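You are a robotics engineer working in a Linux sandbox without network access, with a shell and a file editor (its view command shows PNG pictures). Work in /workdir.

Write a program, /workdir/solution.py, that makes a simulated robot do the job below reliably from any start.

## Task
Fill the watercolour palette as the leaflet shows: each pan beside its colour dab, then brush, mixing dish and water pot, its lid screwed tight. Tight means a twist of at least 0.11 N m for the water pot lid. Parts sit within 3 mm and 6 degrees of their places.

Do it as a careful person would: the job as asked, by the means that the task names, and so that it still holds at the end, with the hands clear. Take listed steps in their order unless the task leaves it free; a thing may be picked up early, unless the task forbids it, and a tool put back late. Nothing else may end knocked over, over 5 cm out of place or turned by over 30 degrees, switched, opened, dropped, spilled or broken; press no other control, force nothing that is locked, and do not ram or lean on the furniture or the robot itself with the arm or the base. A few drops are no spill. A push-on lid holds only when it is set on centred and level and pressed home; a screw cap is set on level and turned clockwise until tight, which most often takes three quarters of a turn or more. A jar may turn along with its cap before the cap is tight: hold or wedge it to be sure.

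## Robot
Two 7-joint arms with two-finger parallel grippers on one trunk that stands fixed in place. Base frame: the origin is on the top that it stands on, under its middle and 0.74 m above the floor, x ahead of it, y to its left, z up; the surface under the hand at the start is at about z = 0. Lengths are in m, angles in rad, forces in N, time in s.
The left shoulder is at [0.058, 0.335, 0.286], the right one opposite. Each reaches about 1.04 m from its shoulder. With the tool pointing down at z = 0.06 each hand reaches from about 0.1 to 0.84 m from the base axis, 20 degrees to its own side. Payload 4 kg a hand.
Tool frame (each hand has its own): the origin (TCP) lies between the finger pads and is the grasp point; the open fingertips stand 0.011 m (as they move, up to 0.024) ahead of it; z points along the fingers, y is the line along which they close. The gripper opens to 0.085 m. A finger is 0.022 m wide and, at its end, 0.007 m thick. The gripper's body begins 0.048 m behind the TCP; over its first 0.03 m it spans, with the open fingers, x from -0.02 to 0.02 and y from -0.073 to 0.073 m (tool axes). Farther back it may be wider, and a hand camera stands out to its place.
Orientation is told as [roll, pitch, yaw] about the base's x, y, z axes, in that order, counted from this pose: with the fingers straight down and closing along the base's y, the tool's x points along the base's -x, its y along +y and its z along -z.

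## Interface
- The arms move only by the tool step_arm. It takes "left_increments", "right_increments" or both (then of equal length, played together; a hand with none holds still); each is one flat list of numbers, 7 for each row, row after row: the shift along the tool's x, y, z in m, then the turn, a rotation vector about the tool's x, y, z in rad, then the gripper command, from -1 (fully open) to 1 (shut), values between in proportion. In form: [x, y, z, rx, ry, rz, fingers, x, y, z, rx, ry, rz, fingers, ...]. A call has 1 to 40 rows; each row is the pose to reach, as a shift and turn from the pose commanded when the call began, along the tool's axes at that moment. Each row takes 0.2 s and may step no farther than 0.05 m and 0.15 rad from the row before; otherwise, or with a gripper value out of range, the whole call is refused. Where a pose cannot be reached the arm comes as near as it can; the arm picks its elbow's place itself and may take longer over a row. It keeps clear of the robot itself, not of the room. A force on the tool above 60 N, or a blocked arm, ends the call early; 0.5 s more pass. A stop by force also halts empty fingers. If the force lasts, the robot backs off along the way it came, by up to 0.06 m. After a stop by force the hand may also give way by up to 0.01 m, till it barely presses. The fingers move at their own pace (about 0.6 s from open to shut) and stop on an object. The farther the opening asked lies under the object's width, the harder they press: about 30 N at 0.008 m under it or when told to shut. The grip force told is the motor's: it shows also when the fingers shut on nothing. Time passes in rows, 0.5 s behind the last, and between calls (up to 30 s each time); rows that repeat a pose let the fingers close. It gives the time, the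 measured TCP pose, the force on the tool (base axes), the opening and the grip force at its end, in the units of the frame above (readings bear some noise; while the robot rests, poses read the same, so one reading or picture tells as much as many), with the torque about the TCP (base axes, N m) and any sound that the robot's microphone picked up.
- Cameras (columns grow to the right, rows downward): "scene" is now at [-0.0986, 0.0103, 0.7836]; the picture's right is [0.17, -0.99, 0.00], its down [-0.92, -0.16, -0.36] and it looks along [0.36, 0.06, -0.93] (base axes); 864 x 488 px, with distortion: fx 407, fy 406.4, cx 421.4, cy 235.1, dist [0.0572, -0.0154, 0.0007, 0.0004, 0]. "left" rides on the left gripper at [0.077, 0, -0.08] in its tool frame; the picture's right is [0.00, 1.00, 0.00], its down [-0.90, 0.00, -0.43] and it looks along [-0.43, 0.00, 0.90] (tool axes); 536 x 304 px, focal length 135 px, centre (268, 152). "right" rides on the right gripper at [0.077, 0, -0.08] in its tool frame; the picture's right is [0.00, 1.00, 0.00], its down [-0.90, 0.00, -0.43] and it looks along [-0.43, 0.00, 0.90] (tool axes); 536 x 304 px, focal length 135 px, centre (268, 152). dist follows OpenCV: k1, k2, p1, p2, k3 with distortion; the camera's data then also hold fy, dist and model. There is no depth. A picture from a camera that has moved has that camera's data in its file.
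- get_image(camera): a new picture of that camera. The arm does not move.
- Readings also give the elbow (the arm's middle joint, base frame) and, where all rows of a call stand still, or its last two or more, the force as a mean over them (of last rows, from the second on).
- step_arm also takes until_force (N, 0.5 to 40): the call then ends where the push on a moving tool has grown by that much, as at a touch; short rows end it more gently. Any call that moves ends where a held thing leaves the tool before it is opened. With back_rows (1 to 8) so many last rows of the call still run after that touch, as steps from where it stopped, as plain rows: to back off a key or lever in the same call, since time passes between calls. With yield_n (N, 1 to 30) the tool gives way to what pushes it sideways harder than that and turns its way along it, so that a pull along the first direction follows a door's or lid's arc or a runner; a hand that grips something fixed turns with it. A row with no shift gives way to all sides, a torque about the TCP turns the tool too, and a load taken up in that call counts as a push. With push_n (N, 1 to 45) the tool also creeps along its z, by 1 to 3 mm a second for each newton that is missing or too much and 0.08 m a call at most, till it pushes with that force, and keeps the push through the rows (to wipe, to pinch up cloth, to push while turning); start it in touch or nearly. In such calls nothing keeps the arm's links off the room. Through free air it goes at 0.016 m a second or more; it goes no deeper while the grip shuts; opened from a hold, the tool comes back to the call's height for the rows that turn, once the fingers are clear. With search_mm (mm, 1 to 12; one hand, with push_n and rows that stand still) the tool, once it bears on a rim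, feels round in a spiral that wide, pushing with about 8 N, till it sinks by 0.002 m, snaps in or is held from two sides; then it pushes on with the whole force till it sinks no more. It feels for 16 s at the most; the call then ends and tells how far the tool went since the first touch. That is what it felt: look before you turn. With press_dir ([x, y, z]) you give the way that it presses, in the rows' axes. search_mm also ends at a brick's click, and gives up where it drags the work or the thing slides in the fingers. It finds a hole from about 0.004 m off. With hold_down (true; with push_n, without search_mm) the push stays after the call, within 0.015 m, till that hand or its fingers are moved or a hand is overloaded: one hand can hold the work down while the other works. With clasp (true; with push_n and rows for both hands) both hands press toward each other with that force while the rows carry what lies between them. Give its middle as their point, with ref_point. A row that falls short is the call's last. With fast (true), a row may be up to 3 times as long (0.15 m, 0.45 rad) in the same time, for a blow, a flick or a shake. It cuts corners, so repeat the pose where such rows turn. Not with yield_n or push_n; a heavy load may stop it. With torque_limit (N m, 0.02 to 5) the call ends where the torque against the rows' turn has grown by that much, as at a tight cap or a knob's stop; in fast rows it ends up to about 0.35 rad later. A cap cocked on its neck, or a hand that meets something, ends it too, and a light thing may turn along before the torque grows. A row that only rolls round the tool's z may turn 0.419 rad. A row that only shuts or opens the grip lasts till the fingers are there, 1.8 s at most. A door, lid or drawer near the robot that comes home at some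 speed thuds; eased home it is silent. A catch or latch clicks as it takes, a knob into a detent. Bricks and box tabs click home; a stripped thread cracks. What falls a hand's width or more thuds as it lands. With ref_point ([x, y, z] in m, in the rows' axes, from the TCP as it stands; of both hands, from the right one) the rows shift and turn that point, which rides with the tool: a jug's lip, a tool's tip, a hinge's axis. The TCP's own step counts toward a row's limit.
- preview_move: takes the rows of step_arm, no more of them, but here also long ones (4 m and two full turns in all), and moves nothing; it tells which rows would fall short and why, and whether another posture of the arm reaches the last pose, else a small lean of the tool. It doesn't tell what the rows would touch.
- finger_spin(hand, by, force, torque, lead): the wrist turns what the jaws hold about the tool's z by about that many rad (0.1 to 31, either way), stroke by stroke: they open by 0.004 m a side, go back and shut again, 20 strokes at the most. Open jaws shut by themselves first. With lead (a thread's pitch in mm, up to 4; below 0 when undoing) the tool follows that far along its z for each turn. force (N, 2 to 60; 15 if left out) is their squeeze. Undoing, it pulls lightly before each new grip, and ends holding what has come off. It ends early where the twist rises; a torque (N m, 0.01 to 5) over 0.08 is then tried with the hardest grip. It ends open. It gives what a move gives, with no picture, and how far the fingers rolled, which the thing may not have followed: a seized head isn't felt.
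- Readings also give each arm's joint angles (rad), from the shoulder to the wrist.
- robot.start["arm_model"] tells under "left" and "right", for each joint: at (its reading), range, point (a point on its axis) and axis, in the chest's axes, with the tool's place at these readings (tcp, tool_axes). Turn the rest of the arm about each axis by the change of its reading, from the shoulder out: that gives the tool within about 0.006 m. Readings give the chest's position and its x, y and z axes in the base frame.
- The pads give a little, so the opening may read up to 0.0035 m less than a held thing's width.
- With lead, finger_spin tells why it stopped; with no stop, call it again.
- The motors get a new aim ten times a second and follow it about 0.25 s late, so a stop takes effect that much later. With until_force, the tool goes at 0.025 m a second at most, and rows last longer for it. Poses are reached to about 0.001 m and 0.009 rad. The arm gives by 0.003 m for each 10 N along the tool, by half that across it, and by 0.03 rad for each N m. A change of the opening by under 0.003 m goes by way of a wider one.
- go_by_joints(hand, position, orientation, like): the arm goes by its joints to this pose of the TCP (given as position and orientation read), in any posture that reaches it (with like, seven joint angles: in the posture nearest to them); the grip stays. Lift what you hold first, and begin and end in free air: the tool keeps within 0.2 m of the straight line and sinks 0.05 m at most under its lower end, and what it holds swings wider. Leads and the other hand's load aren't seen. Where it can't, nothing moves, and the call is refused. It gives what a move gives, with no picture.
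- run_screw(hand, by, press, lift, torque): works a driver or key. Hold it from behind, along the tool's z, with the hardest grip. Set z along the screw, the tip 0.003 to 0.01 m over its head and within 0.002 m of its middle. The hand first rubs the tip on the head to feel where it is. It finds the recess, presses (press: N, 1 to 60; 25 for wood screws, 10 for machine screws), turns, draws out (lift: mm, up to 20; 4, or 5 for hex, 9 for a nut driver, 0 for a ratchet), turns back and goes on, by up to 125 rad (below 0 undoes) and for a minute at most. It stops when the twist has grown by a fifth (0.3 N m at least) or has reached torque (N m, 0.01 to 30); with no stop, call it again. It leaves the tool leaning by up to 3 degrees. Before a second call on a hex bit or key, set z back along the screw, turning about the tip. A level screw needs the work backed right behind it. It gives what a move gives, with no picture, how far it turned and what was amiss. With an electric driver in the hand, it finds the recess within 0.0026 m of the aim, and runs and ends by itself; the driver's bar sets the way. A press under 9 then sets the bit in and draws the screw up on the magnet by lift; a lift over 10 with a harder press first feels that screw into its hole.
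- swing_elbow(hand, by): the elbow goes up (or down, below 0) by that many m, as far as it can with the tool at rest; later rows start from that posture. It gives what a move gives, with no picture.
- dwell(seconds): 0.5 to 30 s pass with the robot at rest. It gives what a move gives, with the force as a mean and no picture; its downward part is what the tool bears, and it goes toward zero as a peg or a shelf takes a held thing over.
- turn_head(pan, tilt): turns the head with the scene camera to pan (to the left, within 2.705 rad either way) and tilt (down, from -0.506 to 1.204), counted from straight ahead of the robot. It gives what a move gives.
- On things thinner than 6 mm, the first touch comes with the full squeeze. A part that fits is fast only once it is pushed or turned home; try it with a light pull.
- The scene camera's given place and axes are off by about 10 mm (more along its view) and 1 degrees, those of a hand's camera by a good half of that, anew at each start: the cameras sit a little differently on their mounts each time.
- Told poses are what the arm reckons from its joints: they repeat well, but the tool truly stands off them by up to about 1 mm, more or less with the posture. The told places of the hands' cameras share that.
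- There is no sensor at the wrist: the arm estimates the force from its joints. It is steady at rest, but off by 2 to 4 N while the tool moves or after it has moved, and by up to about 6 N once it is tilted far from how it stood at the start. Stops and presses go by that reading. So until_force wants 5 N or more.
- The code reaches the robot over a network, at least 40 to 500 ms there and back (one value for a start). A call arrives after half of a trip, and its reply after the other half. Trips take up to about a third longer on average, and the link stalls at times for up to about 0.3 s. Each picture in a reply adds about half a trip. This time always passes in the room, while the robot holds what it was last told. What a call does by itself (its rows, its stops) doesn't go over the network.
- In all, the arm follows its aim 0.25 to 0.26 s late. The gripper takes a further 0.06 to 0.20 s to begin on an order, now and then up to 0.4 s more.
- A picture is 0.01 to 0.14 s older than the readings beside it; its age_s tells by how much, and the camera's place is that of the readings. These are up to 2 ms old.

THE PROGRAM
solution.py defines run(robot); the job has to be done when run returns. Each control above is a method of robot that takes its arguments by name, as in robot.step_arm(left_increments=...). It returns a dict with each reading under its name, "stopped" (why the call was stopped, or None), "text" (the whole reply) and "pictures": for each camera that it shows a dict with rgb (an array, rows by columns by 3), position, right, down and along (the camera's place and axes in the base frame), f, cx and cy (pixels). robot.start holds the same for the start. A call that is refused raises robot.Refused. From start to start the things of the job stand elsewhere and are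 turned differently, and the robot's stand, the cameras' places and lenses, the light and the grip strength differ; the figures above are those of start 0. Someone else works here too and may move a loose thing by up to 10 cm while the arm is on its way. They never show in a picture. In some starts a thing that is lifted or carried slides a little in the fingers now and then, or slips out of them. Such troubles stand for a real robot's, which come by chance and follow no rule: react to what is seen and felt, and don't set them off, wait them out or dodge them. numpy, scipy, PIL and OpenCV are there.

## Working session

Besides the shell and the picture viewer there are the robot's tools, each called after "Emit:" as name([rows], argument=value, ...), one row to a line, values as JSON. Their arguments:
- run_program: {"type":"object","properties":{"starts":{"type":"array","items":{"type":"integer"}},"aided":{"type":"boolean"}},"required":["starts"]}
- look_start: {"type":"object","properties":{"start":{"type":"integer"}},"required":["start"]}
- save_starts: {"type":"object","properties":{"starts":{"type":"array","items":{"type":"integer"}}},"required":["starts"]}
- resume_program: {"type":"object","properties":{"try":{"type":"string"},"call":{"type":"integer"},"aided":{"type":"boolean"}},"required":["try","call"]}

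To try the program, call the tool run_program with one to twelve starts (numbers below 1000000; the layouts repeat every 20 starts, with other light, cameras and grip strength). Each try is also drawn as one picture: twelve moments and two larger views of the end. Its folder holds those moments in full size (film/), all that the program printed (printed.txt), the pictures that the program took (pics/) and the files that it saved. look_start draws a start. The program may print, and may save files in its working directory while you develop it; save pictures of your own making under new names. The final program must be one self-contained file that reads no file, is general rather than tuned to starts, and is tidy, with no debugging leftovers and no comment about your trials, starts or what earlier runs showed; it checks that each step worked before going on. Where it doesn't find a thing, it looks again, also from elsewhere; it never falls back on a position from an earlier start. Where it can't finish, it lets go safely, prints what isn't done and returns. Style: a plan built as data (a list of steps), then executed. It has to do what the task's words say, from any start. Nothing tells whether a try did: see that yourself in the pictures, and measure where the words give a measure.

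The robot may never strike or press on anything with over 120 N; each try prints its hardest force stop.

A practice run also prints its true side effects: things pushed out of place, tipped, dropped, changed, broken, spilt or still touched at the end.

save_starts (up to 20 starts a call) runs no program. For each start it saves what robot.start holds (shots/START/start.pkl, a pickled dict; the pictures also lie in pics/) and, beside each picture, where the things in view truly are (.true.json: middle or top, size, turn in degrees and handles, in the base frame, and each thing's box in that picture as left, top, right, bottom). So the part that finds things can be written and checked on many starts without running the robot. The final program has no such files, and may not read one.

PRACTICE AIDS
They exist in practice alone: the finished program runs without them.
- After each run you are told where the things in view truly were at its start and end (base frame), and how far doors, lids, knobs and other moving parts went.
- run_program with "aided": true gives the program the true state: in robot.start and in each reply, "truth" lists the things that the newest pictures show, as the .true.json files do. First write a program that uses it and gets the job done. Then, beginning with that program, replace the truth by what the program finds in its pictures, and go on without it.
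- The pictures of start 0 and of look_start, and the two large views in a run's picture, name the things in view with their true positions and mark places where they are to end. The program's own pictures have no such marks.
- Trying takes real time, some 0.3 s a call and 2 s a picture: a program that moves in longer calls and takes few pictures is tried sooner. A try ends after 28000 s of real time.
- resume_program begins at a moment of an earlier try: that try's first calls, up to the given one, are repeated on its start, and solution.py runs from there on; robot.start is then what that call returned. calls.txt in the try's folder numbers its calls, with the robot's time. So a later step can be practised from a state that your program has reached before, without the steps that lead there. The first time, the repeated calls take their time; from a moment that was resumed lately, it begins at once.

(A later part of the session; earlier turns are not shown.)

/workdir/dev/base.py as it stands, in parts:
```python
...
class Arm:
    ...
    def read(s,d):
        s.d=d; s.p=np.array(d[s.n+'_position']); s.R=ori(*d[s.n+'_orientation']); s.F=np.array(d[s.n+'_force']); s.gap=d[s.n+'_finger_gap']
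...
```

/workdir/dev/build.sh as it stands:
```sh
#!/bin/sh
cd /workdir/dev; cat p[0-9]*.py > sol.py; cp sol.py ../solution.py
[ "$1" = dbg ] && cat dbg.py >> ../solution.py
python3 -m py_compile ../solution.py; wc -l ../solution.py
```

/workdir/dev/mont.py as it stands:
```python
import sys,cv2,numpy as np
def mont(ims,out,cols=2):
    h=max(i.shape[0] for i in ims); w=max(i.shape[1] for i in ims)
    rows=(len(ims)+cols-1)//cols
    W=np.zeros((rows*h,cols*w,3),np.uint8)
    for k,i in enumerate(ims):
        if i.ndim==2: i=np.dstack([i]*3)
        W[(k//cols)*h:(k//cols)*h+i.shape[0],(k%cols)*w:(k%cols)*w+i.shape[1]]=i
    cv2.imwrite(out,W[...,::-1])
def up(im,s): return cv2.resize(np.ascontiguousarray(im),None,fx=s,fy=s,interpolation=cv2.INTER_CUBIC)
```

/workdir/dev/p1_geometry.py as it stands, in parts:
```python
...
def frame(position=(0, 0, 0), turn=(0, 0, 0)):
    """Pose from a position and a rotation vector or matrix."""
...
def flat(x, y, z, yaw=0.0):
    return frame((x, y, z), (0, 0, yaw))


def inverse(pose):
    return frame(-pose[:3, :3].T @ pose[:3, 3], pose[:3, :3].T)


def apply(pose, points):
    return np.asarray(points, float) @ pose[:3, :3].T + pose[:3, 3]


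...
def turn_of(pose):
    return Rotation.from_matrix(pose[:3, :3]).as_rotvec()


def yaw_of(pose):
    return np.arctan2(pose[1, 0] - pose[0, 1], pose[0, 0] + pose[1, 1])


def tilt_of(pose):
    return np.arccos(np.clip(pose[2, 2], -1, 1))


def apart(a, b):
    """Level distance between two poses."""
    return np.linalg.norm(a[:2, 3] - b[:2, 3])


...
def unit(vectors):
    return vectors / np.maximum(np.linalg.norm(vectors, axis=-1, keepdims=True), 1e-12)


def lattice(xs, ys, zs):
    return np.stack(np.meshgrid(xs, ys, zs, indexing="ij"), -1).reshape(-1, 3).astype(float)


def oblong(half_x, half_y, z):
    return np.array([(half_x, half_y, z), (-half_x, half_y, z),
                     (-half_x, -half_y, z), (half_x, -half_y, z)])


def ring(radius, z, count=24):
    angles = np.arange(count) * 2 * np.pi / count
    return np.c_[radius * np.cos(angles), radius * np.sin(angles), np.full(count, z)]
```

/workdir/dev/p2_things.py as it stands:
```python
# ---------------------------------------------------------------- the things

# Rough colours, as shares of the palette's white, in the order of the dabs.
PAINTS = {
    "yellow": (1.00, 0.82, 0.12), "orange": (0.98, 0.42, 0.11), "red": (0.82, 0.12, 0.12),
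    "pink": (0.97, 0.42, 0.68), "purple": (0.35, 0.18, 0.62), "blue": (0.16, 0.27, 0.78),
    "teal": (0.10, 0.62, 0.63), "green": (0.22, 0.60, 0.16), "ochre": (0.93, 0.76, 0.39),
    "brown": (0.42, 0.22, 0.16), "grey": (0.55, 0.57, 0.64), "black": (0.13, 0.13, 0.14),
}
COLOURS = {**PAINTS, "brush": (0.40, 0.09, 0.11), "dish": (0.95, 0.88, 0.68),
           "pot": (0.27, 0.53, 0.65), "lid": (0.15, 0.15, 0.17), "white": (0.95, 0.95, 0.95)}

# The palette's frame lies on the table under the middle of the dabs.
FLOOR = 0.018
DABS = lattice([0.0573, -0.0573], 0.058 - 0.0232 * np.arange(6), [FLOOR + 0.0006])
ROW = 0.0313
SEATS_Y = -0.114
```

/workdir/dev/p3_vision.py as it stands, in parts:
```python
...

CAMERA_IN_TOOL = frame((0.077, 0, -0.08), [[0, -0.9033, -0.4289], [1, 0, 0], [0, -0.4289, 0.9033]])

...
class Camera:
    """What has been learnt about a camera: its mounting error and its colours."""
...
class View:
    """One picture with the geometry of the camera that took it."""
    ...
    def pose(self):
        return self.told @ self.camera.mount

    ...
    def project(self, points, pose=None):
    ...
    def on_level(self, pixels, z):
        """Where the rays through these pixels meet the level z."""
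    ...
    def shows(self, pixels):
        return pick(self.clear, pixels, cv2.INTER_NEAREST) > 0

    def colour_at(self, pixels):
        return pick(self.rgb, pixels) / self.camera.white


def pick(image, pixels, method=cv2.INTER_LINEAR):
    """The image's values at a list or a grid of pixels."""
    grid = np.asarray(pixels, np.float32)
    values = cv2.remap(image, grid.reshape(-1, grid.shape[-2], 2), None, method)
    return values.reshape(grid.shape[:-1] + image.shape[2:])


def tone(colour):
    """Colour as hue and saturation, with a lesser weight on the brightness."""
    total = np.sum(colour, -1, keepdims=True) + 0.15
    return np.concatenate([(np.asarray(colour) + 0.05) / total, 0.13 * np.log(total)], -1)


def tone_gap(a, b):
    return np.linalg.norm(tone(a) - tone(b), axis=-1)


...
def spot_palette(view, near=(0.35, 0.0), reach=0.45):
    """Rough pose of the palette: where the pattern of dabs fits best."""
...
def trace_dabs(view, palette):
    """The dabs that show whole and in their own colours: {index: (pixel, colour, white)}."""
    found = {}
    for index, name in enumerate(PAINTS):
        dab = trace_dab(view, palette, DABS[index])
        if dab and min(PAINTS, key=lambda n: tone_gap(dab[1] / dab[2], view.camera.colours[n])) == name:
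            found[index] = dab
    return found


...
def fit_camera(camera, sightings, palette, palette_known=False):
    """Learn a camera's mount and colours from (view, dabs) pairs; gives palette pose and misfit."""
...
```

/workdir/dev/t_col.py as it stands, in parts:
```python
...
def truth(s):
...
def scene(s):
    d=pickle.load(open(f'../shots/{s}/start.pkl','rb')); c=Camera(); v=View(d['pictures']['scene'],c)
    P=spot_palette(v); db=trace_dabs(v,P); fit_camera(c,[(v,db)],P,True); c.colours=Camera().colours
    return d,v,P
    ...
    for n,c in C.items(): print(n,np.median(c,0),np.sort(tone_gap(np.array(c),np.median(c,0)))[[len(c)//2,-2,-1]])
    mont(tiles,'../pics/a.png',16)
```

View /workdir/pics/a.png

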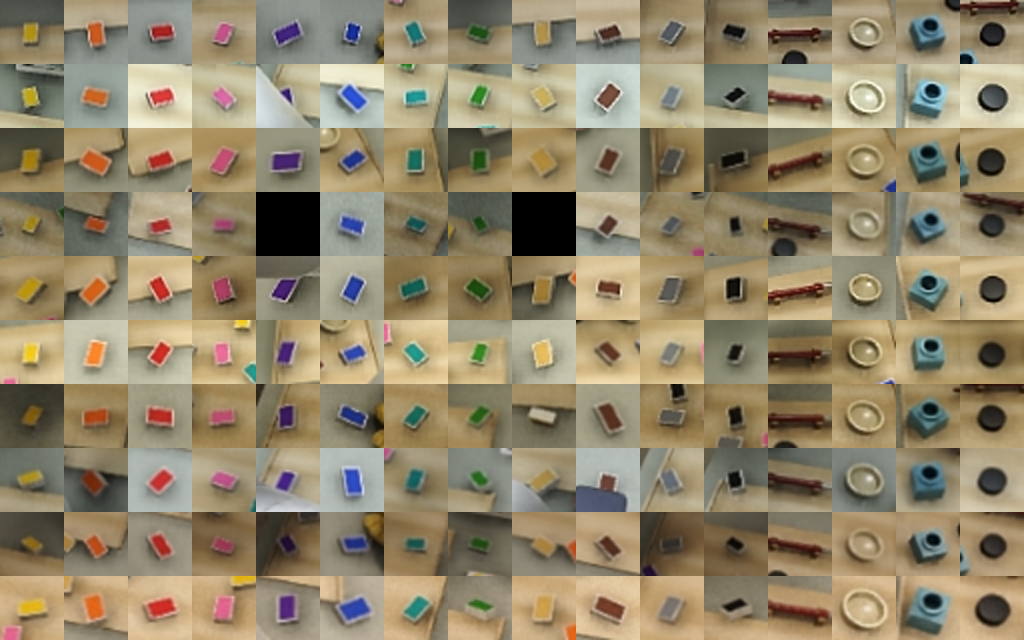

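```bash
cd /workdir/dev; python3 - <<'EOF'
s=open('p3_vision.py').read()
s=s.replace("frame((0.077, 0, -0.08), [[0, -0.9033, -0.4289], [1, 0, 0], [0, -0.4289, 0.9033]])","frame((0.077, 0, -0.0803), (0, -0.4451, 0)) @ flat(0, 0, 0, np.pi / 2)")
s=s.replace("""        if dab and min(PAINTS, key=lambda n: tone_gap(dab[1] / dab[2], view.camera.colours[n])) == name:
""","""        if dab and tone_gap(dab[1] / dab[2], view.camera.colours[name]) < 0.16:
""")
open('p3_vision.py','w').write(s)
s=open('p2_things.py').read()
s=s.replace('"yellow": (1.00, 0.82, 0.12), "orange": (0.98, 0.42, 0.11), "red": (0.82, 0.12, 0.12)','"yellow": (0.95, 0.78, 0.12), "orange": (0.92, 0.40, 0.11), "red": (0.76, 0.14, 0.13)').replace('(0.97, 0.42, 0.68), "purple": (0.35, 0.18, 0.62), "blue": (0.16, 0.27, 0.78)','(0.93, 0.40, 0.66), "purple": (0.32, 0.17, 0.58), "blue": (0.16, 0.26, 0.72)').replace('(0.10, 0.62, 0.63), "green": (0.22, 0.60, 0.16), "ochre": (0.93, 0.76, 0.39)','(0.11, 0.58, 0.59), "green": (0.20, 0.53, 0.15), "ochre": (0.88, 0.73, 0.38)').replace('(0.42, 0.22, 0.16), "grey": (0.55, 0.57, 0.64), "black": (0.13, 0.13, 0.14)','(0.38, 0.20, 0.15), "grey": (0.48, 0.51, 0.56), "black": (0.11, 0.11, 0.12)')
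s+='''QUARTER = np.pi / 2
UPRIGHT, ON_SIDE, ON_END, OVER = (0, 0, 0), (QUARTER, 0, 0), (0, QUARTER, 0), (np.pi, 0, 0)
LEANING = ((0.35, 0, 0), (0, 0.35, 0))


@dataclass(eq=False)
class Face:
    """How a part shows: convex outlines of one colour, and the ways it may lie."""
    outlines: list
    rests: tuple
    colour: str = None
    tolerance: float = 0.10

    def __post_init__(self):
        self.turns = np.array([(flat(0, 0, 0, yaw) @ frame(turn=rest))[:3, :3]
                               for rest in self.rests for yaw in np.radians(np.arange(0, 360, 6))])


@dataclass(eq=False)
class Kind:
    """A kind of part, in its own frame, which has the palette's axes once it is in place."""
    half: np.ndarray
    faces: list
    symmetry: int
    clear_foot: float

    def __post_init__(self):
        self.half = np.array(self.half)
        x, y, z = self.half
        self.round = self.symmetry > 4
        self.corners = np.concatenate([ring(x, h) if self.round else oblong(x, y, h) for h in (-z, z)])

    def bottom(self, pose):
        return apply(pose, self.corners)[:, 2].min()

    def equals(self, pose):
        """The poses that look the same as this one."""
        return [pose @ flat(0, 0, 0, 2 * np.pi * k / self.symmetry) for k in range(self.symmetry)]


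def handle_ring(radius, y):
    return ring(radius, y, 12)[:, [0, 2, 1]]


PAN = Kind((0.015, 0.0095, 0.006), symmetry=2, clear_foot=0.005, faces=[
    Face([oblong(0.014, 0.0085, 0.0063)], (UPRIGHT, *LEANING, ON_SIDE, ON_END)),
    Face([lattice([-0.015, 0.015], [-0.0095, 0.0095], [-0.006, 0.006])], (ON_SIDE, ON_END, OVER), "white", 0.25)])
BRUSH = Kind((0.0045, 0.067, 0.0045), symmetry=1, clear_foot=0.0, faces=[
    Face([np.r_[handle_ring(0.002, 0.067), handle_ring(0.0045, 0.035), handle_ring(0.0043, -0.029)]],
         (UPRIGHT,), tolerance=0.18)])
DISH = Kind((0.022, 0.022, 0.0075), symmetry=24, clear_foot=0.006, faces=[
    Face([ring(0.022, 0.0075), ring(0.019, 0.0075)], (UPRIGHT, LEANING[0]), tolerance=0.2)])
POT = Kind((0.018, 0.018, 0.018), symmetry=4, clear_foot=0.010, faces=[
    Face([np.r_[oblong(0.018, 0.018, -0.018), oblong(0.018, 0.018, 0.010), ring(0.014, 0.018)]],
         (UPRIGHT, ON_SIDE, OVER), tolerance=0.2)])
LID = Kind((0.017, 0.017, 0.0062), symmetry=24, clear_foot=0.003, faces=[
    Face([np.r_[ring(0.017, -0.0062), ring(0.017, 0.0062)]], (UPRIGHT, LEANING[0], ON_SIDE), tolerance=0.15)])
KINDS = {**dict.fromkeys(PAINTS, PAN), "brush": BRUSH, "dish": DISH, "pot": POT, "lid": LID}


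'''
s=s.replace("SEATS_Y = -0.114\n\n\n","SEATS_Y = -0.114\n\n")
open('p2_things.py','w').write(s)
EOF
cat > p4_parts.py <<'EOF'
# ---------------------------------------------------------------- finding parts

COMPASS = ring(1, 0, 24)[:, :2]
WORKSPACE = np.array([(-0.12, -0.75), (0.75, 0.75)])


@dataclass(eq=False)
class Blob:
    middle: np.ndarray
    extent: np.ndarray
    colour: np.ndarray
    flaw: float


@dataclass(eq=False)
class Guess:
    """A possible pose of a part; the lower the cost, the likelier it is."""
    name: str
    face: Face
    pose: np.ndarray
    cost: float


def centred(extent):
    """Middle of a convex shape, from its extents along COMPASS, and the extents about that middle."""
    middle = extent @ COMPASS * 2 / len(COMPASS)
    return middle, extent - middle @ COMPASS.T


def find_blobs(view):
    """Compact patches in the workspace that stand out in brightness or in hue."""
    if view.blobs is not None:
        return view.blobs
    colour = (view.rgb / view.camera.white).astype(np.float32)
    soft = cv2.GaussianBlur(colour, (0, 0), 0.5)
    red, green, blue = np.moveaxis(soft / (soft.sum(-1, keepdims=True) + 0.25), -1, 0)
    slope = np.sqrt(sum((cv2.Sobel(colour, cv2.CV_32F, *way) ** 2).sum(-1) for way in ((1, 0), (0, 1)))) / 8
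    finder = cv2.MSER_create(delta=3, min_area=18, max_area=7000, max_variation=0.7, min_diversity=0.15)
    blobs = {}
    for channel in (210 * np.sqrt(soft.mean(-1)), 100 + 290 * (red - blue),
                    110 + 300 * (red - green), 100 + 360 * (green - blue)):
        for region, box in zip(*finder.detectRegions(np.clip(channel, 0, 255).astype(np.uint8))):
            hull = cv2.convexHull(region)[:, 0]
            filled = len(region) / (cv2.contourArea(hull) + cv2.arcLength(hull, True) / 2 + 1)
            key = (*(box // 2), round(filled * 6))
            if key in blobs or view.clear[region[:, 1], region[:, 0]].mean() < 0.85:
                continue
            middle, extent = centred((hull @ COMPASS.T).max(0) + 0.4)
            place = view.on_level(middle, 0.015)[0, :2]
            if filled > 0.35 and (place > WORKSPACE[0]).all() and (place < WORKSPACE[1]).all():
                crisp = np.median(slope[hull[:, 1], hull[:, 0]])
                blobs[key] = Blob(middle, extent, np.median(colour[region[:, 1], region[:, 0]], 0),
                                  2.5 * max(0, 0.92 - filled) + 0.04 / (crisp + 0.005))
    view.blobs = list(blobs.values())
    return view.blobs


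def guess_poses(view, name, near=None, within=0.05):
    """Poses of a part that would explain some blob, the likeliest first."""
    kind, guesses = KINDS[name], []
    blobs = find_blobs(view)
    if near is not None and blobs:
        places = view.on_level([blob.middle for blob in blobs], near[2])
        blobs = [b for b, place in zip(blobs, places) if np.linalg.norm(place - near) < within]
    for face in kind.faces if blobs else []:
        gaps = tone_gap(np.array([blob.colour for blob in blobs]), view.camera.colours[face.colour or name])
        shapes = face.outlines[0] @ face.turns.transpose(0, 2, 1)
        heights = -(kind.corners @ face.turns[:, 2].T).min(0)
        ground = 0.003 if near is None else max(near[2] - kind.half[2], 0.003)
        for blob, gap in zip(blobs, gaps):
            if gap > 0.17:
                continue
            point = view.on_level(blob.middle, ground + heights[0] + shapes[0, :, 2].mean())[0]
            scale = (view.project(point + np.eye(3) * 0.001) - view.project(point)) / 0.001
            offsets, extents = centred((shapes @ (scale @ COMPASS.T)).max(1))
            misfit = np.sqrt(((extents - blob.extent) ** 2).mean(1)) / (0.35 + 0.05 * blob.extent.mean())
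            for rest, some in zip(face.rests, np.split(np.arange(len(misfit)), len(face.rests))):
                k = some[misfit[some].argmin()]
                if misfit[k] < 3.5:
                    place = view.on_level(blob.middle - offsets[k], ground + heights[k])[0]
                    cost = gap / 0.045 + misfit[k] + blob.flaw + min(1.8, 1.5 * np.linalg.norm(rest))
                    guesses.append(Guess(name, face, frame(place, face.turns[k]), cost))
    kept = []
    for guess in sorted(guesses, key=lambda g: g.cost):
        if not any(apart(guess.pose, k.pose) < 0.008 and k.face is guess.face
                   and np.allclose(guess.pose[2, :3], k.pose[2, :3]) for k in kept):
            kept.append(guess)
            if len(kept) == 30:
                break
    return kept


def outline_points(view, shape, pose, count=44):
    """Points (in the part's frame) along a shape's outline in a view, and their outward normals."""
    pixels = view.project(apply(pose, shape))
    order = cv2.convexHull(pixels.astype(np.float32), returnPoints=False)[:, 0]
    onward = np.roll(order, -1)
    sides = pixels[onward] - pixels[order]
    ends = np.r_[0, np.cumsum(np.linalg.norm(sides, axis=1) + 1e-6)]
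    along = np.interp((np.arange(count) + 0.5) * ends[-1] / count, ends, np.arange(len(ends)))
    side, share = along.astype(int), (along % 1)[:, None]
    return shape[order[side]] * (1 - share) + shape[onward[side]] * share, unit(sides[side, ::-1] * (1, -1))


def find_edges(view, name, face, pose, search):
    """Match a part's outline to the edges in a view: points, normals, edge pixels and weights."""
    points, normals = map(np.concatenate, zip(*(outline_points(view, s, pose) for s in face.outlines)))
    pixels = view.project(apply(pose, points))
    step = 0.25
    across = np.arange(-search - 4, search + 4.01, step)
    rays = pixels[:, None] + normals[:, None] * across[:, None]
    colours = view.colour_at(rays)
    slope = np.linalg.norm(np.roll(colours, -2, 1) - np.roll(colours, 2, 1), axis=-1)
    slope[:, :5] = slope[:, -5:] = 0
    unlike = (tone(colours) - tone(view.camera.colours[face.colour or name])) * (1, 1, 1, 0.7)
    own = 1 / (1 + (unlike ** 2).sum(-1) / face.tolerance ** 2)
    inside, outside = np.roll(own, 5, 1), np.roll(own, -4, 1)
    strength = np.sqrt(slope) * inside ** 2 * np.clip(1 + inside - outside, 0.3, 2)
    each = np.arange(len(points))
    shifts = lattice(*[np.arange(-search, search + 0.01, 0.5)] * 2, [0])[:, :2]
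    shifts = shifts[np.linalg.norm(shifts, axis=1) <= search]
    columns = np.round((shifts @ normals.T - across[0]) / step).astype(int)
    expected = across[columns[strength[each, columns].sum(1).argmax()]]
    peaks = (slope >= np.roll(slope, 1, 1)) & (slope > np.roll(slope, -1, 1))
    score = strength * peaks * np.exp(-((across - expected[:, None]) / 1.8) ** 2)
    best = np.clip(score.argmax(1), 5, len(across) - 6)
    window = best[:, None] + np.arange(-3, 4)
    crest = np.maximum(slope[each[:, None], window] - 0.5 * slope[each, best, None], 1e-9)
    found = pixels + normals * ((crest * across[window]).sum(1) / crest.sum(1))[:, None]
    weights = np.clip(slope[each, best] / 0.04 - 0.5, 0, 1) * np.clip(inside[each, best] * 4 - 0.6, 0, 1)
    return points, normals, found, weights


def fit_part(views, name, face, pose, spread, search=3, axes=None, masked=True):
    """Fit a part's pose to its outline in the views; gives it and the least share that matched.

    spread: how far the pose may be off, as three shifts and three turns in the given axes.
    """
    anchor = frame(pose[:3, 3], np.eye(3) if axes is None else axes)
    local = inverse(anchor) @ pose
    x = np.zeros(7)

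    def posed(x):
        return anchor @ frame(x[:3] * spread[:3], x[3:6] * spread[3:]) @ local

    def misses(x):
        now = posed(x)
        return [((view.project(apply(now, points)) - found) * normals).sum(1) + 0.1 * x[6]
                for view, (points, normals, found, _) in zip(views, edges)]

    def errors(x):
        return np.concatenate([m * e[3] * s for m, e, s in zip(misses(x), edges, shown)])

    for reach, scale in ((search, 1.0), (1, 0.6), (0, 0.4), (0, 0.3), (0, 0.3)):
        edges = [find_edges(view, name, face, posed(x), reach) for view in views]
        shown = [view.shows(e[2]) | (not masked) for view, e in zip(views, edges)]
        for _ in range(3):
            error = errors(x)
            slopes = np.array([(errors(x + d) - error) / 0.01 for d in np.eye(7) * 0.01])
            weighted = slopes / (1 + (error / max(scale, 1.5 * np.median(abs(error)))) ** 2) * 2
            x = x - np.linalg.solve(weighted @ slopes.T + np.eye(7), weighted @ error + x)
    matched = [((abs(m) < 0.7) * e[3] * s).sum() / max(s.sum(), 0.7 * len(s))
               for m, e, s in zip(misses(x), edges, shown)]
    return posed(x), min(matched) - 0.5 * max(0, abs(0.1 * x[6]) - 0.5)


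EOF
./build.sh; cat > t_det.py <<'EOF'
from t_col import *
import sys
for s in range(20):
    d,v,P=scene(s); T=truth(s); t=time.time(); G={n:guess_poses(v,n) for n in KINDS}
    off=np.median([G[n][0].pose[:2,3]-T[n]['centre'][:2] for n in T if G[n]],0); out=[]
    for n in T:
        if 'box' not in T[n]: continue
        g=[g for g in G[n] if not (abs(apply(inverse(P),g.pose[:3,3])[:2]-(0,-.037))<(.075,.12)).all()]
        ok=[np.linalg.norm(x.pose[:2,3]-off-T[n]['centre'][:2])<(0.05 if n=='brush' else 0.018) for x in g]
        if not any(ok): out.append(f'{n}:MISS')
        elif not ok[0]: out.append(f'{n}:r{ok.index(True)} {g[ok.index(True)].cost:.1f} vs {g[0].cost:.1f}@{g[0].pose[:2,3]}')
        elif g[0].cost>3.5: out.append(f'{n}:{g[0].cost:.1f}')
    print(s,len(v.blobs),round(time.time()-t,1),out)
EOF
python3 t_det.py
```

```text
527 ../solution.py
0 1071 6.5 ['yellow:MISS', 'orange:r13 4.4 vs 2.3@[0.14 0.21]', 'red:3.6', 'pink:r3 3.7 vs 1.6@[0.35 0.34]', 'teal:r5 3.9 vs 2.0@[0.3 0.3]', 'ochre:MISS', 'brown:r3 2.7 vs 2.5@[0.6  0.21]', 'grey:MISS', 'black:MISS', 'brush:4.4']
1 810 4.8 ['black:r1 1.5 vs 1.5@[0.57 0.02]', 'brush:3.6']
2 992 5.5 ['ochre:r5 2.8 vs 2.3@[0.69 0.27]', 'brown:r4 2.5 vs 2.0@[0.67 0.12]', 'black:r16 3.5 vs 1.5@[ 0.56 -0.13]']
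3 1036 5.7 ['grey:r1 1.8 vs 1.8@[0.56 0.07]', 'black:r5 2.6 vs 2.1@[ 0.62 -0.01]', 'brush:4.0', 'dish:r3 2.9 vs 2.3@[ 0.25 -0.28]']
4 796 4.9 ['purple:r19 4.7 vs 3.5@[0.56 0.14]', 'ochre:r2 2.7 vs 2.0@[0.44 0.28]', 'black:r1 2.0 vs 1.7@[ 0.56 -0.06]', 'brush:4.2', 'dish:r22 4.6 vs 2.7@[ 0.22 -0.19]']
5 1159 6.9 ['ochre:r5 2.9 vs 2.2@[0.4  0.42]', 'brush:4.3', 'dish:MISS']
6 1066 5.9 ['blue:r4 4.0 vs 1.4@[ 0.24 -0.28]', 'black:r6 2.6 vs 2.1@[0.52 0.  ]', 'brush:3.8', 'dish:MISS']
7 974 6.8 ['brown:r2 2.2 vs 1.9@[0.68 0.01]', 'black:r2 2.4 vs 2.2@[ 0.58 -0.24]', 'brush:4.3', 'dish:r20 4.5 vs 2.9@[ 0.74 -0.17]']
8 815 6.3 ['red:4.0', 'ochre:r2 2.2 vs 2.0@[0.43 0.32]', 'brown:r12 3.4 vs 2.6@[0.61 0.15]', 'black:r2 2.7 vs 2.3@[ 0.58 -0.09]', 'brush:4.8', 'dish:r12 3.6 vs 2.4@[0.7  0.03]']
9 767 5.4 ['red:r3 3.7 vs 3.5@[ 0.72 -0.02]', 'brown:r2 2.8 vs 2.6@[ 0.55 -0.06]', 'grey:r1 1.8 vs 1.6@[ 0.65 -0.09]', 'black:r1 2.4 vs 2.2@[ 0.56 -0.13]', 'brush:5.4']
10 1123 7.3 ['brown:r2 2.4 vs 2.2@[0.72 0.03]', 'grey:r2 1.9 vs 1.7@[ 0.74 -0.08]', 'black:r10 3.5 vs 1.8@[ 0.6  -0.22]', 'brush:3.9']
11 1035 6.9 ['black:r1 2.0 vs 1.9@[ 0.49 -0.12]']
12 748 4.0 ['orange:r2 3.6 vs 3.5@[ 0.17 -0.25]', 'grey:r4 1.7 vs 1.4@[0.49 0.11]', 'black:r1 2.5 vs 2.2@[ 0.55 -0.25]', 'brush:3.9', 'pot:3.6', 'dish:MISS']
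13 1068 4.9 ['blue:MISS', 'black:r1 2.5 vs 2.1@[ 0.53 -0.21]', 'brush:4.3', 'dish:r12 4.3 vs 2.3@[ 0.29 -0.4 ]']
14 897 4.2 ['red:3.6', 'blue:MISS', 'ochre:MISS', 'brown:MISS', 'black:r5 2.9 vs 2.1@[ 0.57 -0.14]', 'brush:3.9']
15 879 6.2 ['red:3.5', 'ochre:r2 2.1 vs 1.5@[0.47 0.42]', 'brown:MISS', 'black:r2 2.3 vs 1.8@[0.57 0.27]', 'brush:5.3']
16 814 6.1 ['yellow:MISS', 'orange:MISS', 'red:MISS', 'pink:MISS', 'purple:MISS', 'blue:MISS', 'teal:MISS', 'green:MISS', 'ochre:MISS', 'brown:MISS', 'grey:MISS', 'black:MISS', 'brush:4.7', 'pot:MISS', 'dish:MISS', 'lid:MISS']
17 891 3.8 ['green:3.7', 'black:r6 2.4 vs 1.7@[ 0.59 -0.21]', 'brush:3.7']
18 881 4.6 ['orange:r5 4.2 vs 3.8@[ 0.58 -0.06]', 'ochre:r8 2.9 vs 1.5@[0.4  0.23]', 'brush:4.8', 'dish:r10 3.8 vs 2.9@[ 0.67 -0.05]']
19 992 6.7 ['green:r2 4.4 vs 4.2@[0.32 0.41]', 'ochre:r1 2.2 vs 2.0@[0.36 0.32]', 'grey:r1 1.6 vs 1.5@[0.53 0.22]', 'black:r8 3.3 vs 1.8@[ 0.55 -0.15]', 'brush:3.8', 'dish:r5 3.1 vs 2.0@[0.31 0.4 ]']
```

```bash
cd /workdir/dev; python3 - <<'EOF'
s=open('p4_parts.py').read()
s=s.replace("""                blobs[key] = Blob(middle, extent, np.median(colour[region[:, 1], region[:, 0]], 0),
""","""                depth = (extent - (region - middle) @ COMPASS.T).min(1)
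                core = region[depth >= min(2.0, np.median(depth))]
                blobs[key] = Blob(middle, extent, np.median(colour[core[:, 1], core[:, 0]], 0),
""")
s=s.replace("""    view.blobs = list(blobs.values())
    return view.blobs
""","""    view.blobs = list(blobs.values()) + find_rims(view)
    return view.blobs


def find_rims(view):
    \"\"\"Bright rings of the size of the dish's rim, as blobs.\"\"\"
    step, margin, height = 0.001, 26, 0.019
    xs, ys = (np.arange(low, high, step) for low, high in WORKSPACE.T)
    grid = lattice(xs, ys, [height]).reshape(len(xs), len(ys), 3)
    top = pick(view.rgb.mean(-1), view.project(grid)) / np.float32(view.camera.white.mean())

    def shifted(offset):
        i, j = np.round(offset / step).astype(int) + margin
        return top[i:i + len(xs) - 2 * margin, j:j + len(ys) - 2 * margin]

    score = sum(np.clip(shifted(0.0205 * way) - np.maximum(shifted(0.0175 * way) - 0.02, shifted(0.0238 * way)),
                        -0.02, 0.07) for way in COMPASS) / (0.07 * len(COMPASS))
    rims = []
    for _ in range(3):
        _, peak, _, (j, i) = cv2.minMaxLoc(score)
        cv2.circle(score, (j, i), 15, 0, -1)
        centre = grid[i + margin, j + margin]
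        if peak > 0.35:
            extent = (view.project(centre + ring(0.022, 0)) @ COMPASS.T).max(0)
            colour = np.median(view.colour_at(view.project(centre + ring(0.0205, 0))), 0)
            rims.append(Blob(*centred(extent), colour, 5 * max(0, 0.8 - peak)))
    return rims
""")
open('p4_parts.py','w').write(s)
EOF
./build.sh; cat > t_fit.py <<'EOF'
from t_col import *
np.set_printoptions(precision=1,suppress=True,linewidth=170)
cams={'left':Camera(),'right':Camera()}
def load(f): 
    S=pickle.load(open(f'../runs/{f}_start0/shots.pkl','rb')); return S,[View(s[0],cams[s[3]],frame(s[1],s[2]),s[4]) for s in S]
S4,V4=load('004'); S5,V5=load('005')
P=flat(.31,.087,0)
for n,ids in (('left',(13,3,5,7,10)),('right',(25,20,21,22,23))):
    sg=[(V4[i],trace_dabs(V4[i],spot_palette(V4[i],P[:2,3],0.04))) for i in ids]
    P,e=fit_camera(cams[n],[s for s in sg if s[1]],P); sg=[(V4[i],trace_dabs(V4[i],P)) for i in ids]; P,e=fit_camera(cams[n],sg,P)
    if __name__=='__main__': print([len(s[1]) for s in sg],P[:3,3]*1000,yaw_of(P),e,cams[n].mount[:3,3]*1000,turn_of(cams[n].mount)*1000)
T=truth(0)
SP=np.array([.005]*3+[.2]*3)
if __name__=='__main__':
  for n,vs in [('yellow',(V5[4],V5[0])),('pink',(V5[4],V5[8])),('grey',(V5[8],V5[12])),('black',(V5[12],V4[18])),('ochre',(V4[18],V5[8])),('red',(V4[27],V4[29])),('brown',(V4[29],V4[30])),('pot',(V4[27],V4[28])),('lid',(V4[27],V4[29],V4[30])),('dish',(V4[29],V4[31])),('dish',(V5[20],V4[27])),('brush',(V4[30],V4[31])),('brush',(V5[16],V4[29]))]:
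    t=time.time(); G=guess_poses(vs[0],n,np.array(T[n]['centre']),0.05); t1=time.time()
    for g in G[:2]:
        p,q=fit_part(vs,n,g.face,g.pose,SP,5)
        print(n,round(g.cost,1),round(np.degrees(tilt_of(g.pose))),'->',(p[:3,3]-T[n]['centre'])*1000,round(p[2,3]*1000,1),'yaw',round((np.degrees(yaw_of(p))-T[n]['yaw']+45)%90-45,1),'tilt',round(np.degrees(tilt_of(p)),1),'q',round(q,2),'t %.1f %.2f'%(t1-t,time.time()-t1))
EOF
python3 t_fit.py
```

```text
554 ../solution.py
[12, 10, 11, 10, 10] [309.9  87.1   0. ] -0.0035538276643672048 0.1517450772230191 [ 9.4 -5.6  7.9] [  5.  -10.6  -0.7]
[12, 10, 8, 10, 10] [309.8  86.6   0. ] 0.006520415192288178 0.1336972040663511 [ 0.5 -1.3 -1.2] [-10.6  -5.8  -7.9]
yellow 1.8 0 -> [-0.6 -0.6 -0.1] 11.9 yaw 1.4 tilt 4.1 q 0.92 t 0.5 0.04
yellow 2.4 20 -> [-0.4 -0.7 -0.2] 11.8 yaw 1.2 tilt 4.4 q 0.87 t 0.5 0.08
pink 1.0 0 -> [-0.4  0.  -0.8] 11.2 yaw -0.2 tilt 2.1 q 1.0 t 0.0 0.04
pink 1.7 20 -> [-0.4  0.1 -0.8] 11.2 yaw 0.1 tilt 1.0 q 0.98 t 0.0 0.07
grey 1.2 0 -> [-1.3 -0.9  3.1] 15.1 yaw 4.3 tilt 6.4 q 0.1 t 0.5 0.02
grey 1.7 20 -> [-0.2 -1.9  4.4] 16.4 yaw 0.1 tilt 0.8 q 0.07 t 0.5 0.04
black 1.8 0 -> [-1.  -0.2  0.2] 12.2 yaw 1.9 tilt 5.8 q 0.95 t 0.3 0.02
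black 2.2 20 -> [-0.8 -0.7  0.8] 12.8 yaw 2.3 tilt 6.3 q 0.95 t 0.3 0.04
ochre 1.5 0 -> [0.8 0.7 0.2] 6.2 yaw 0.5 tilt 1.4 q 0.88 t 0.4 0.02
ochre 2.1 20 -> [0.7 0.7 0.1] 6.1 yaw 0.3 tilt 1.7 q 0.88 t 0.4 0.04
red 1.4 0 -> [ 0.4 -1.2 -0.3] 5.7 yaw -0.5 tilt 0.7 q 0.62 t 0.3 0.03
red 2.9 20 -> [ 2.7 -0.9  1.7] 7.7 yaw 1.5 tilt 1.4 q 0.55 t 0.3 0.06
brown 1.0 0 -> [2.1 0.1 1.3] 13.3 yaw 1.9 tilt 2.1 q 0.88 t 0.4 0.03
brown 2.4 20 -> [2.8 0.3 1.9] 13.9 yaw 2.0 tilt 2.4 q 0.93 t 0.4 0.05
pot 3.3 0 -> [ 0.1  0.1 -0.3] 23.7 yaw 0.5 tilt 0.7 q 0.64 t 0.0 0.02
pot 4.4 90 -> [ 1.  -3.  -5.6] 18.4 yaw 4.7 tilt 90.7 q 0.46 t 0.0 0.04
lid 0.9 0 -> [0.2 0.4 0.2] 12.2 yaw 21.2 tilt 1.4 q 0.95 t 0.0 0.03
lid 1.5 20 -> [0.2 0.2 0.2] 12.2 yaw -7.1 tilt 4.6 q 0.81 t 0.0 0.05
dish 1.0 0 -> [ 0.6  0.7 -1. ] 13.0 yaw 42.7 tilt 0.2 q 0.85 t 0.0 0.02
dish 2.6 20 -> [-3.7 -0.1  4. ] 18.0 yaw 30.3 tilt 19.2 q 0.48 t 0.0 0.05
dish 1.0 0 -> [ 1.   0.5 -1.1] 12.9 yaw -15.0 tilt 0.8 q 0.91 t 0.3 0.03
dish 2.2 20 -> [ 0.8  0.5 -0.8] 13.2 yaw 9.7 tilt 1.6 q 0.78 t 0.3 0.05
brush 2.7 0 -> [-0.4  0.7  1.2] 19.2 yaw -0.0 tilt 6.0 q 0.84 t 0.4 0.03
brush 3.7 0 -> [-0.6 36.   1.4] 19.4 yaw 0.7 tilt 9.2 q 0.56 t 0.4 0.05
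brush 2.9 0 -> [-0.1  6.2 -0.1] 17.9 yaw 0.6 tilt 2.7 q 0.85 t 0.4 0.03
brush 4.0 0 -> [-0.4 35.9 -0.1] 17.9 yaw 0.5 tilt 15.1 q 0.61 t 0.4 0.05
```

```bash
cd /workdir/dev; cat > viz.py <<'EOF'
from sol import *; from mont import *
def overlay(v,n,face,p,size=260):
    c=v.project(apply(p,face.outlines[0])); m=np.round((c.max(0)+c.min(0))/2); r=int(np.ptp(c,axis=0).max()/2+8); sc=size/(2*r+1)
    im=cv2.resize(cv2.getRectSubPix(v.rgb.astype(np.uint8),(2*r+1,2*r+1),tuple(m)),(size,size),interpolation=cv2.INTER_CUBIC)
    f=lambda x:np.round(((x-m+r+.5)*sc-.5)*16).astype(np.int32)
    pts,nr,found,w=find_edges(v,n,face,p,0)[:4]
    for a in v.project(apply(p,pts)): cv2.circle(im,tuple(map(int,f(a))),12,(0,255,255),-1,cv2.LINE_AA,4)
    for a,k in zip(found,w*v.shows(found)): cv2.circle(im,tuple(map(int,f(a))),20,(0,255,0) if k>.5 else (255,0,255),-1,cv2.LINE_AA,4)
    return im
EOF
cat > t_v.py <<'EOF'
from t_fit import *; from viz import *
ims=[]
for n,vs in [('yellow',(V5[4],V5[0])),('grey',(V5[8],V5[12])),('red',(V4[27],V4[29])),('pot',(V4[27],V4[28])),('dish',(V4[29],V4[31])),('brush',(V4[30],V5[16]))]:
    g=guess_poses(vs[0],n,np.array(T[n]['centre']),0.05)[0]
    p,q=fit_part(vs,n,g.face,g.pose,SP,5)
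    if n=='brush': p=flat(.413,-.235,.018)
    ims+=[overlay(v,n,g.face,p) for v in vs]
mont(ims,'../pics/a.png',4)
g=lattice(np.arange(.425,.401,-.00014),np.arange(-.162,-.308,-.00014),[.018]); g=g.reshape(len(np.arange(.425,.401,-.00014)),-1,3)
im=pick(V4[30].rgb,V4[30].project(g),cv2.INTER_CUBIC).clip(0,255).astype(np.uint8)
for k in range(-70,71,10): x=int((.073-k/1000)/.00014); cv2.putText(im,str(k),(x-8,12),0,.4,(0,0,255)); im[15:40,x]=0,0,255
a=cv2.imread('../pics/a.png')[...,::-1]; cv2.imwrite('../pics/a.png',np.vstack([a,im[:,:1040]])[...,::-1])
EOF
python3 t_v.py
```

```text
(no output)
```

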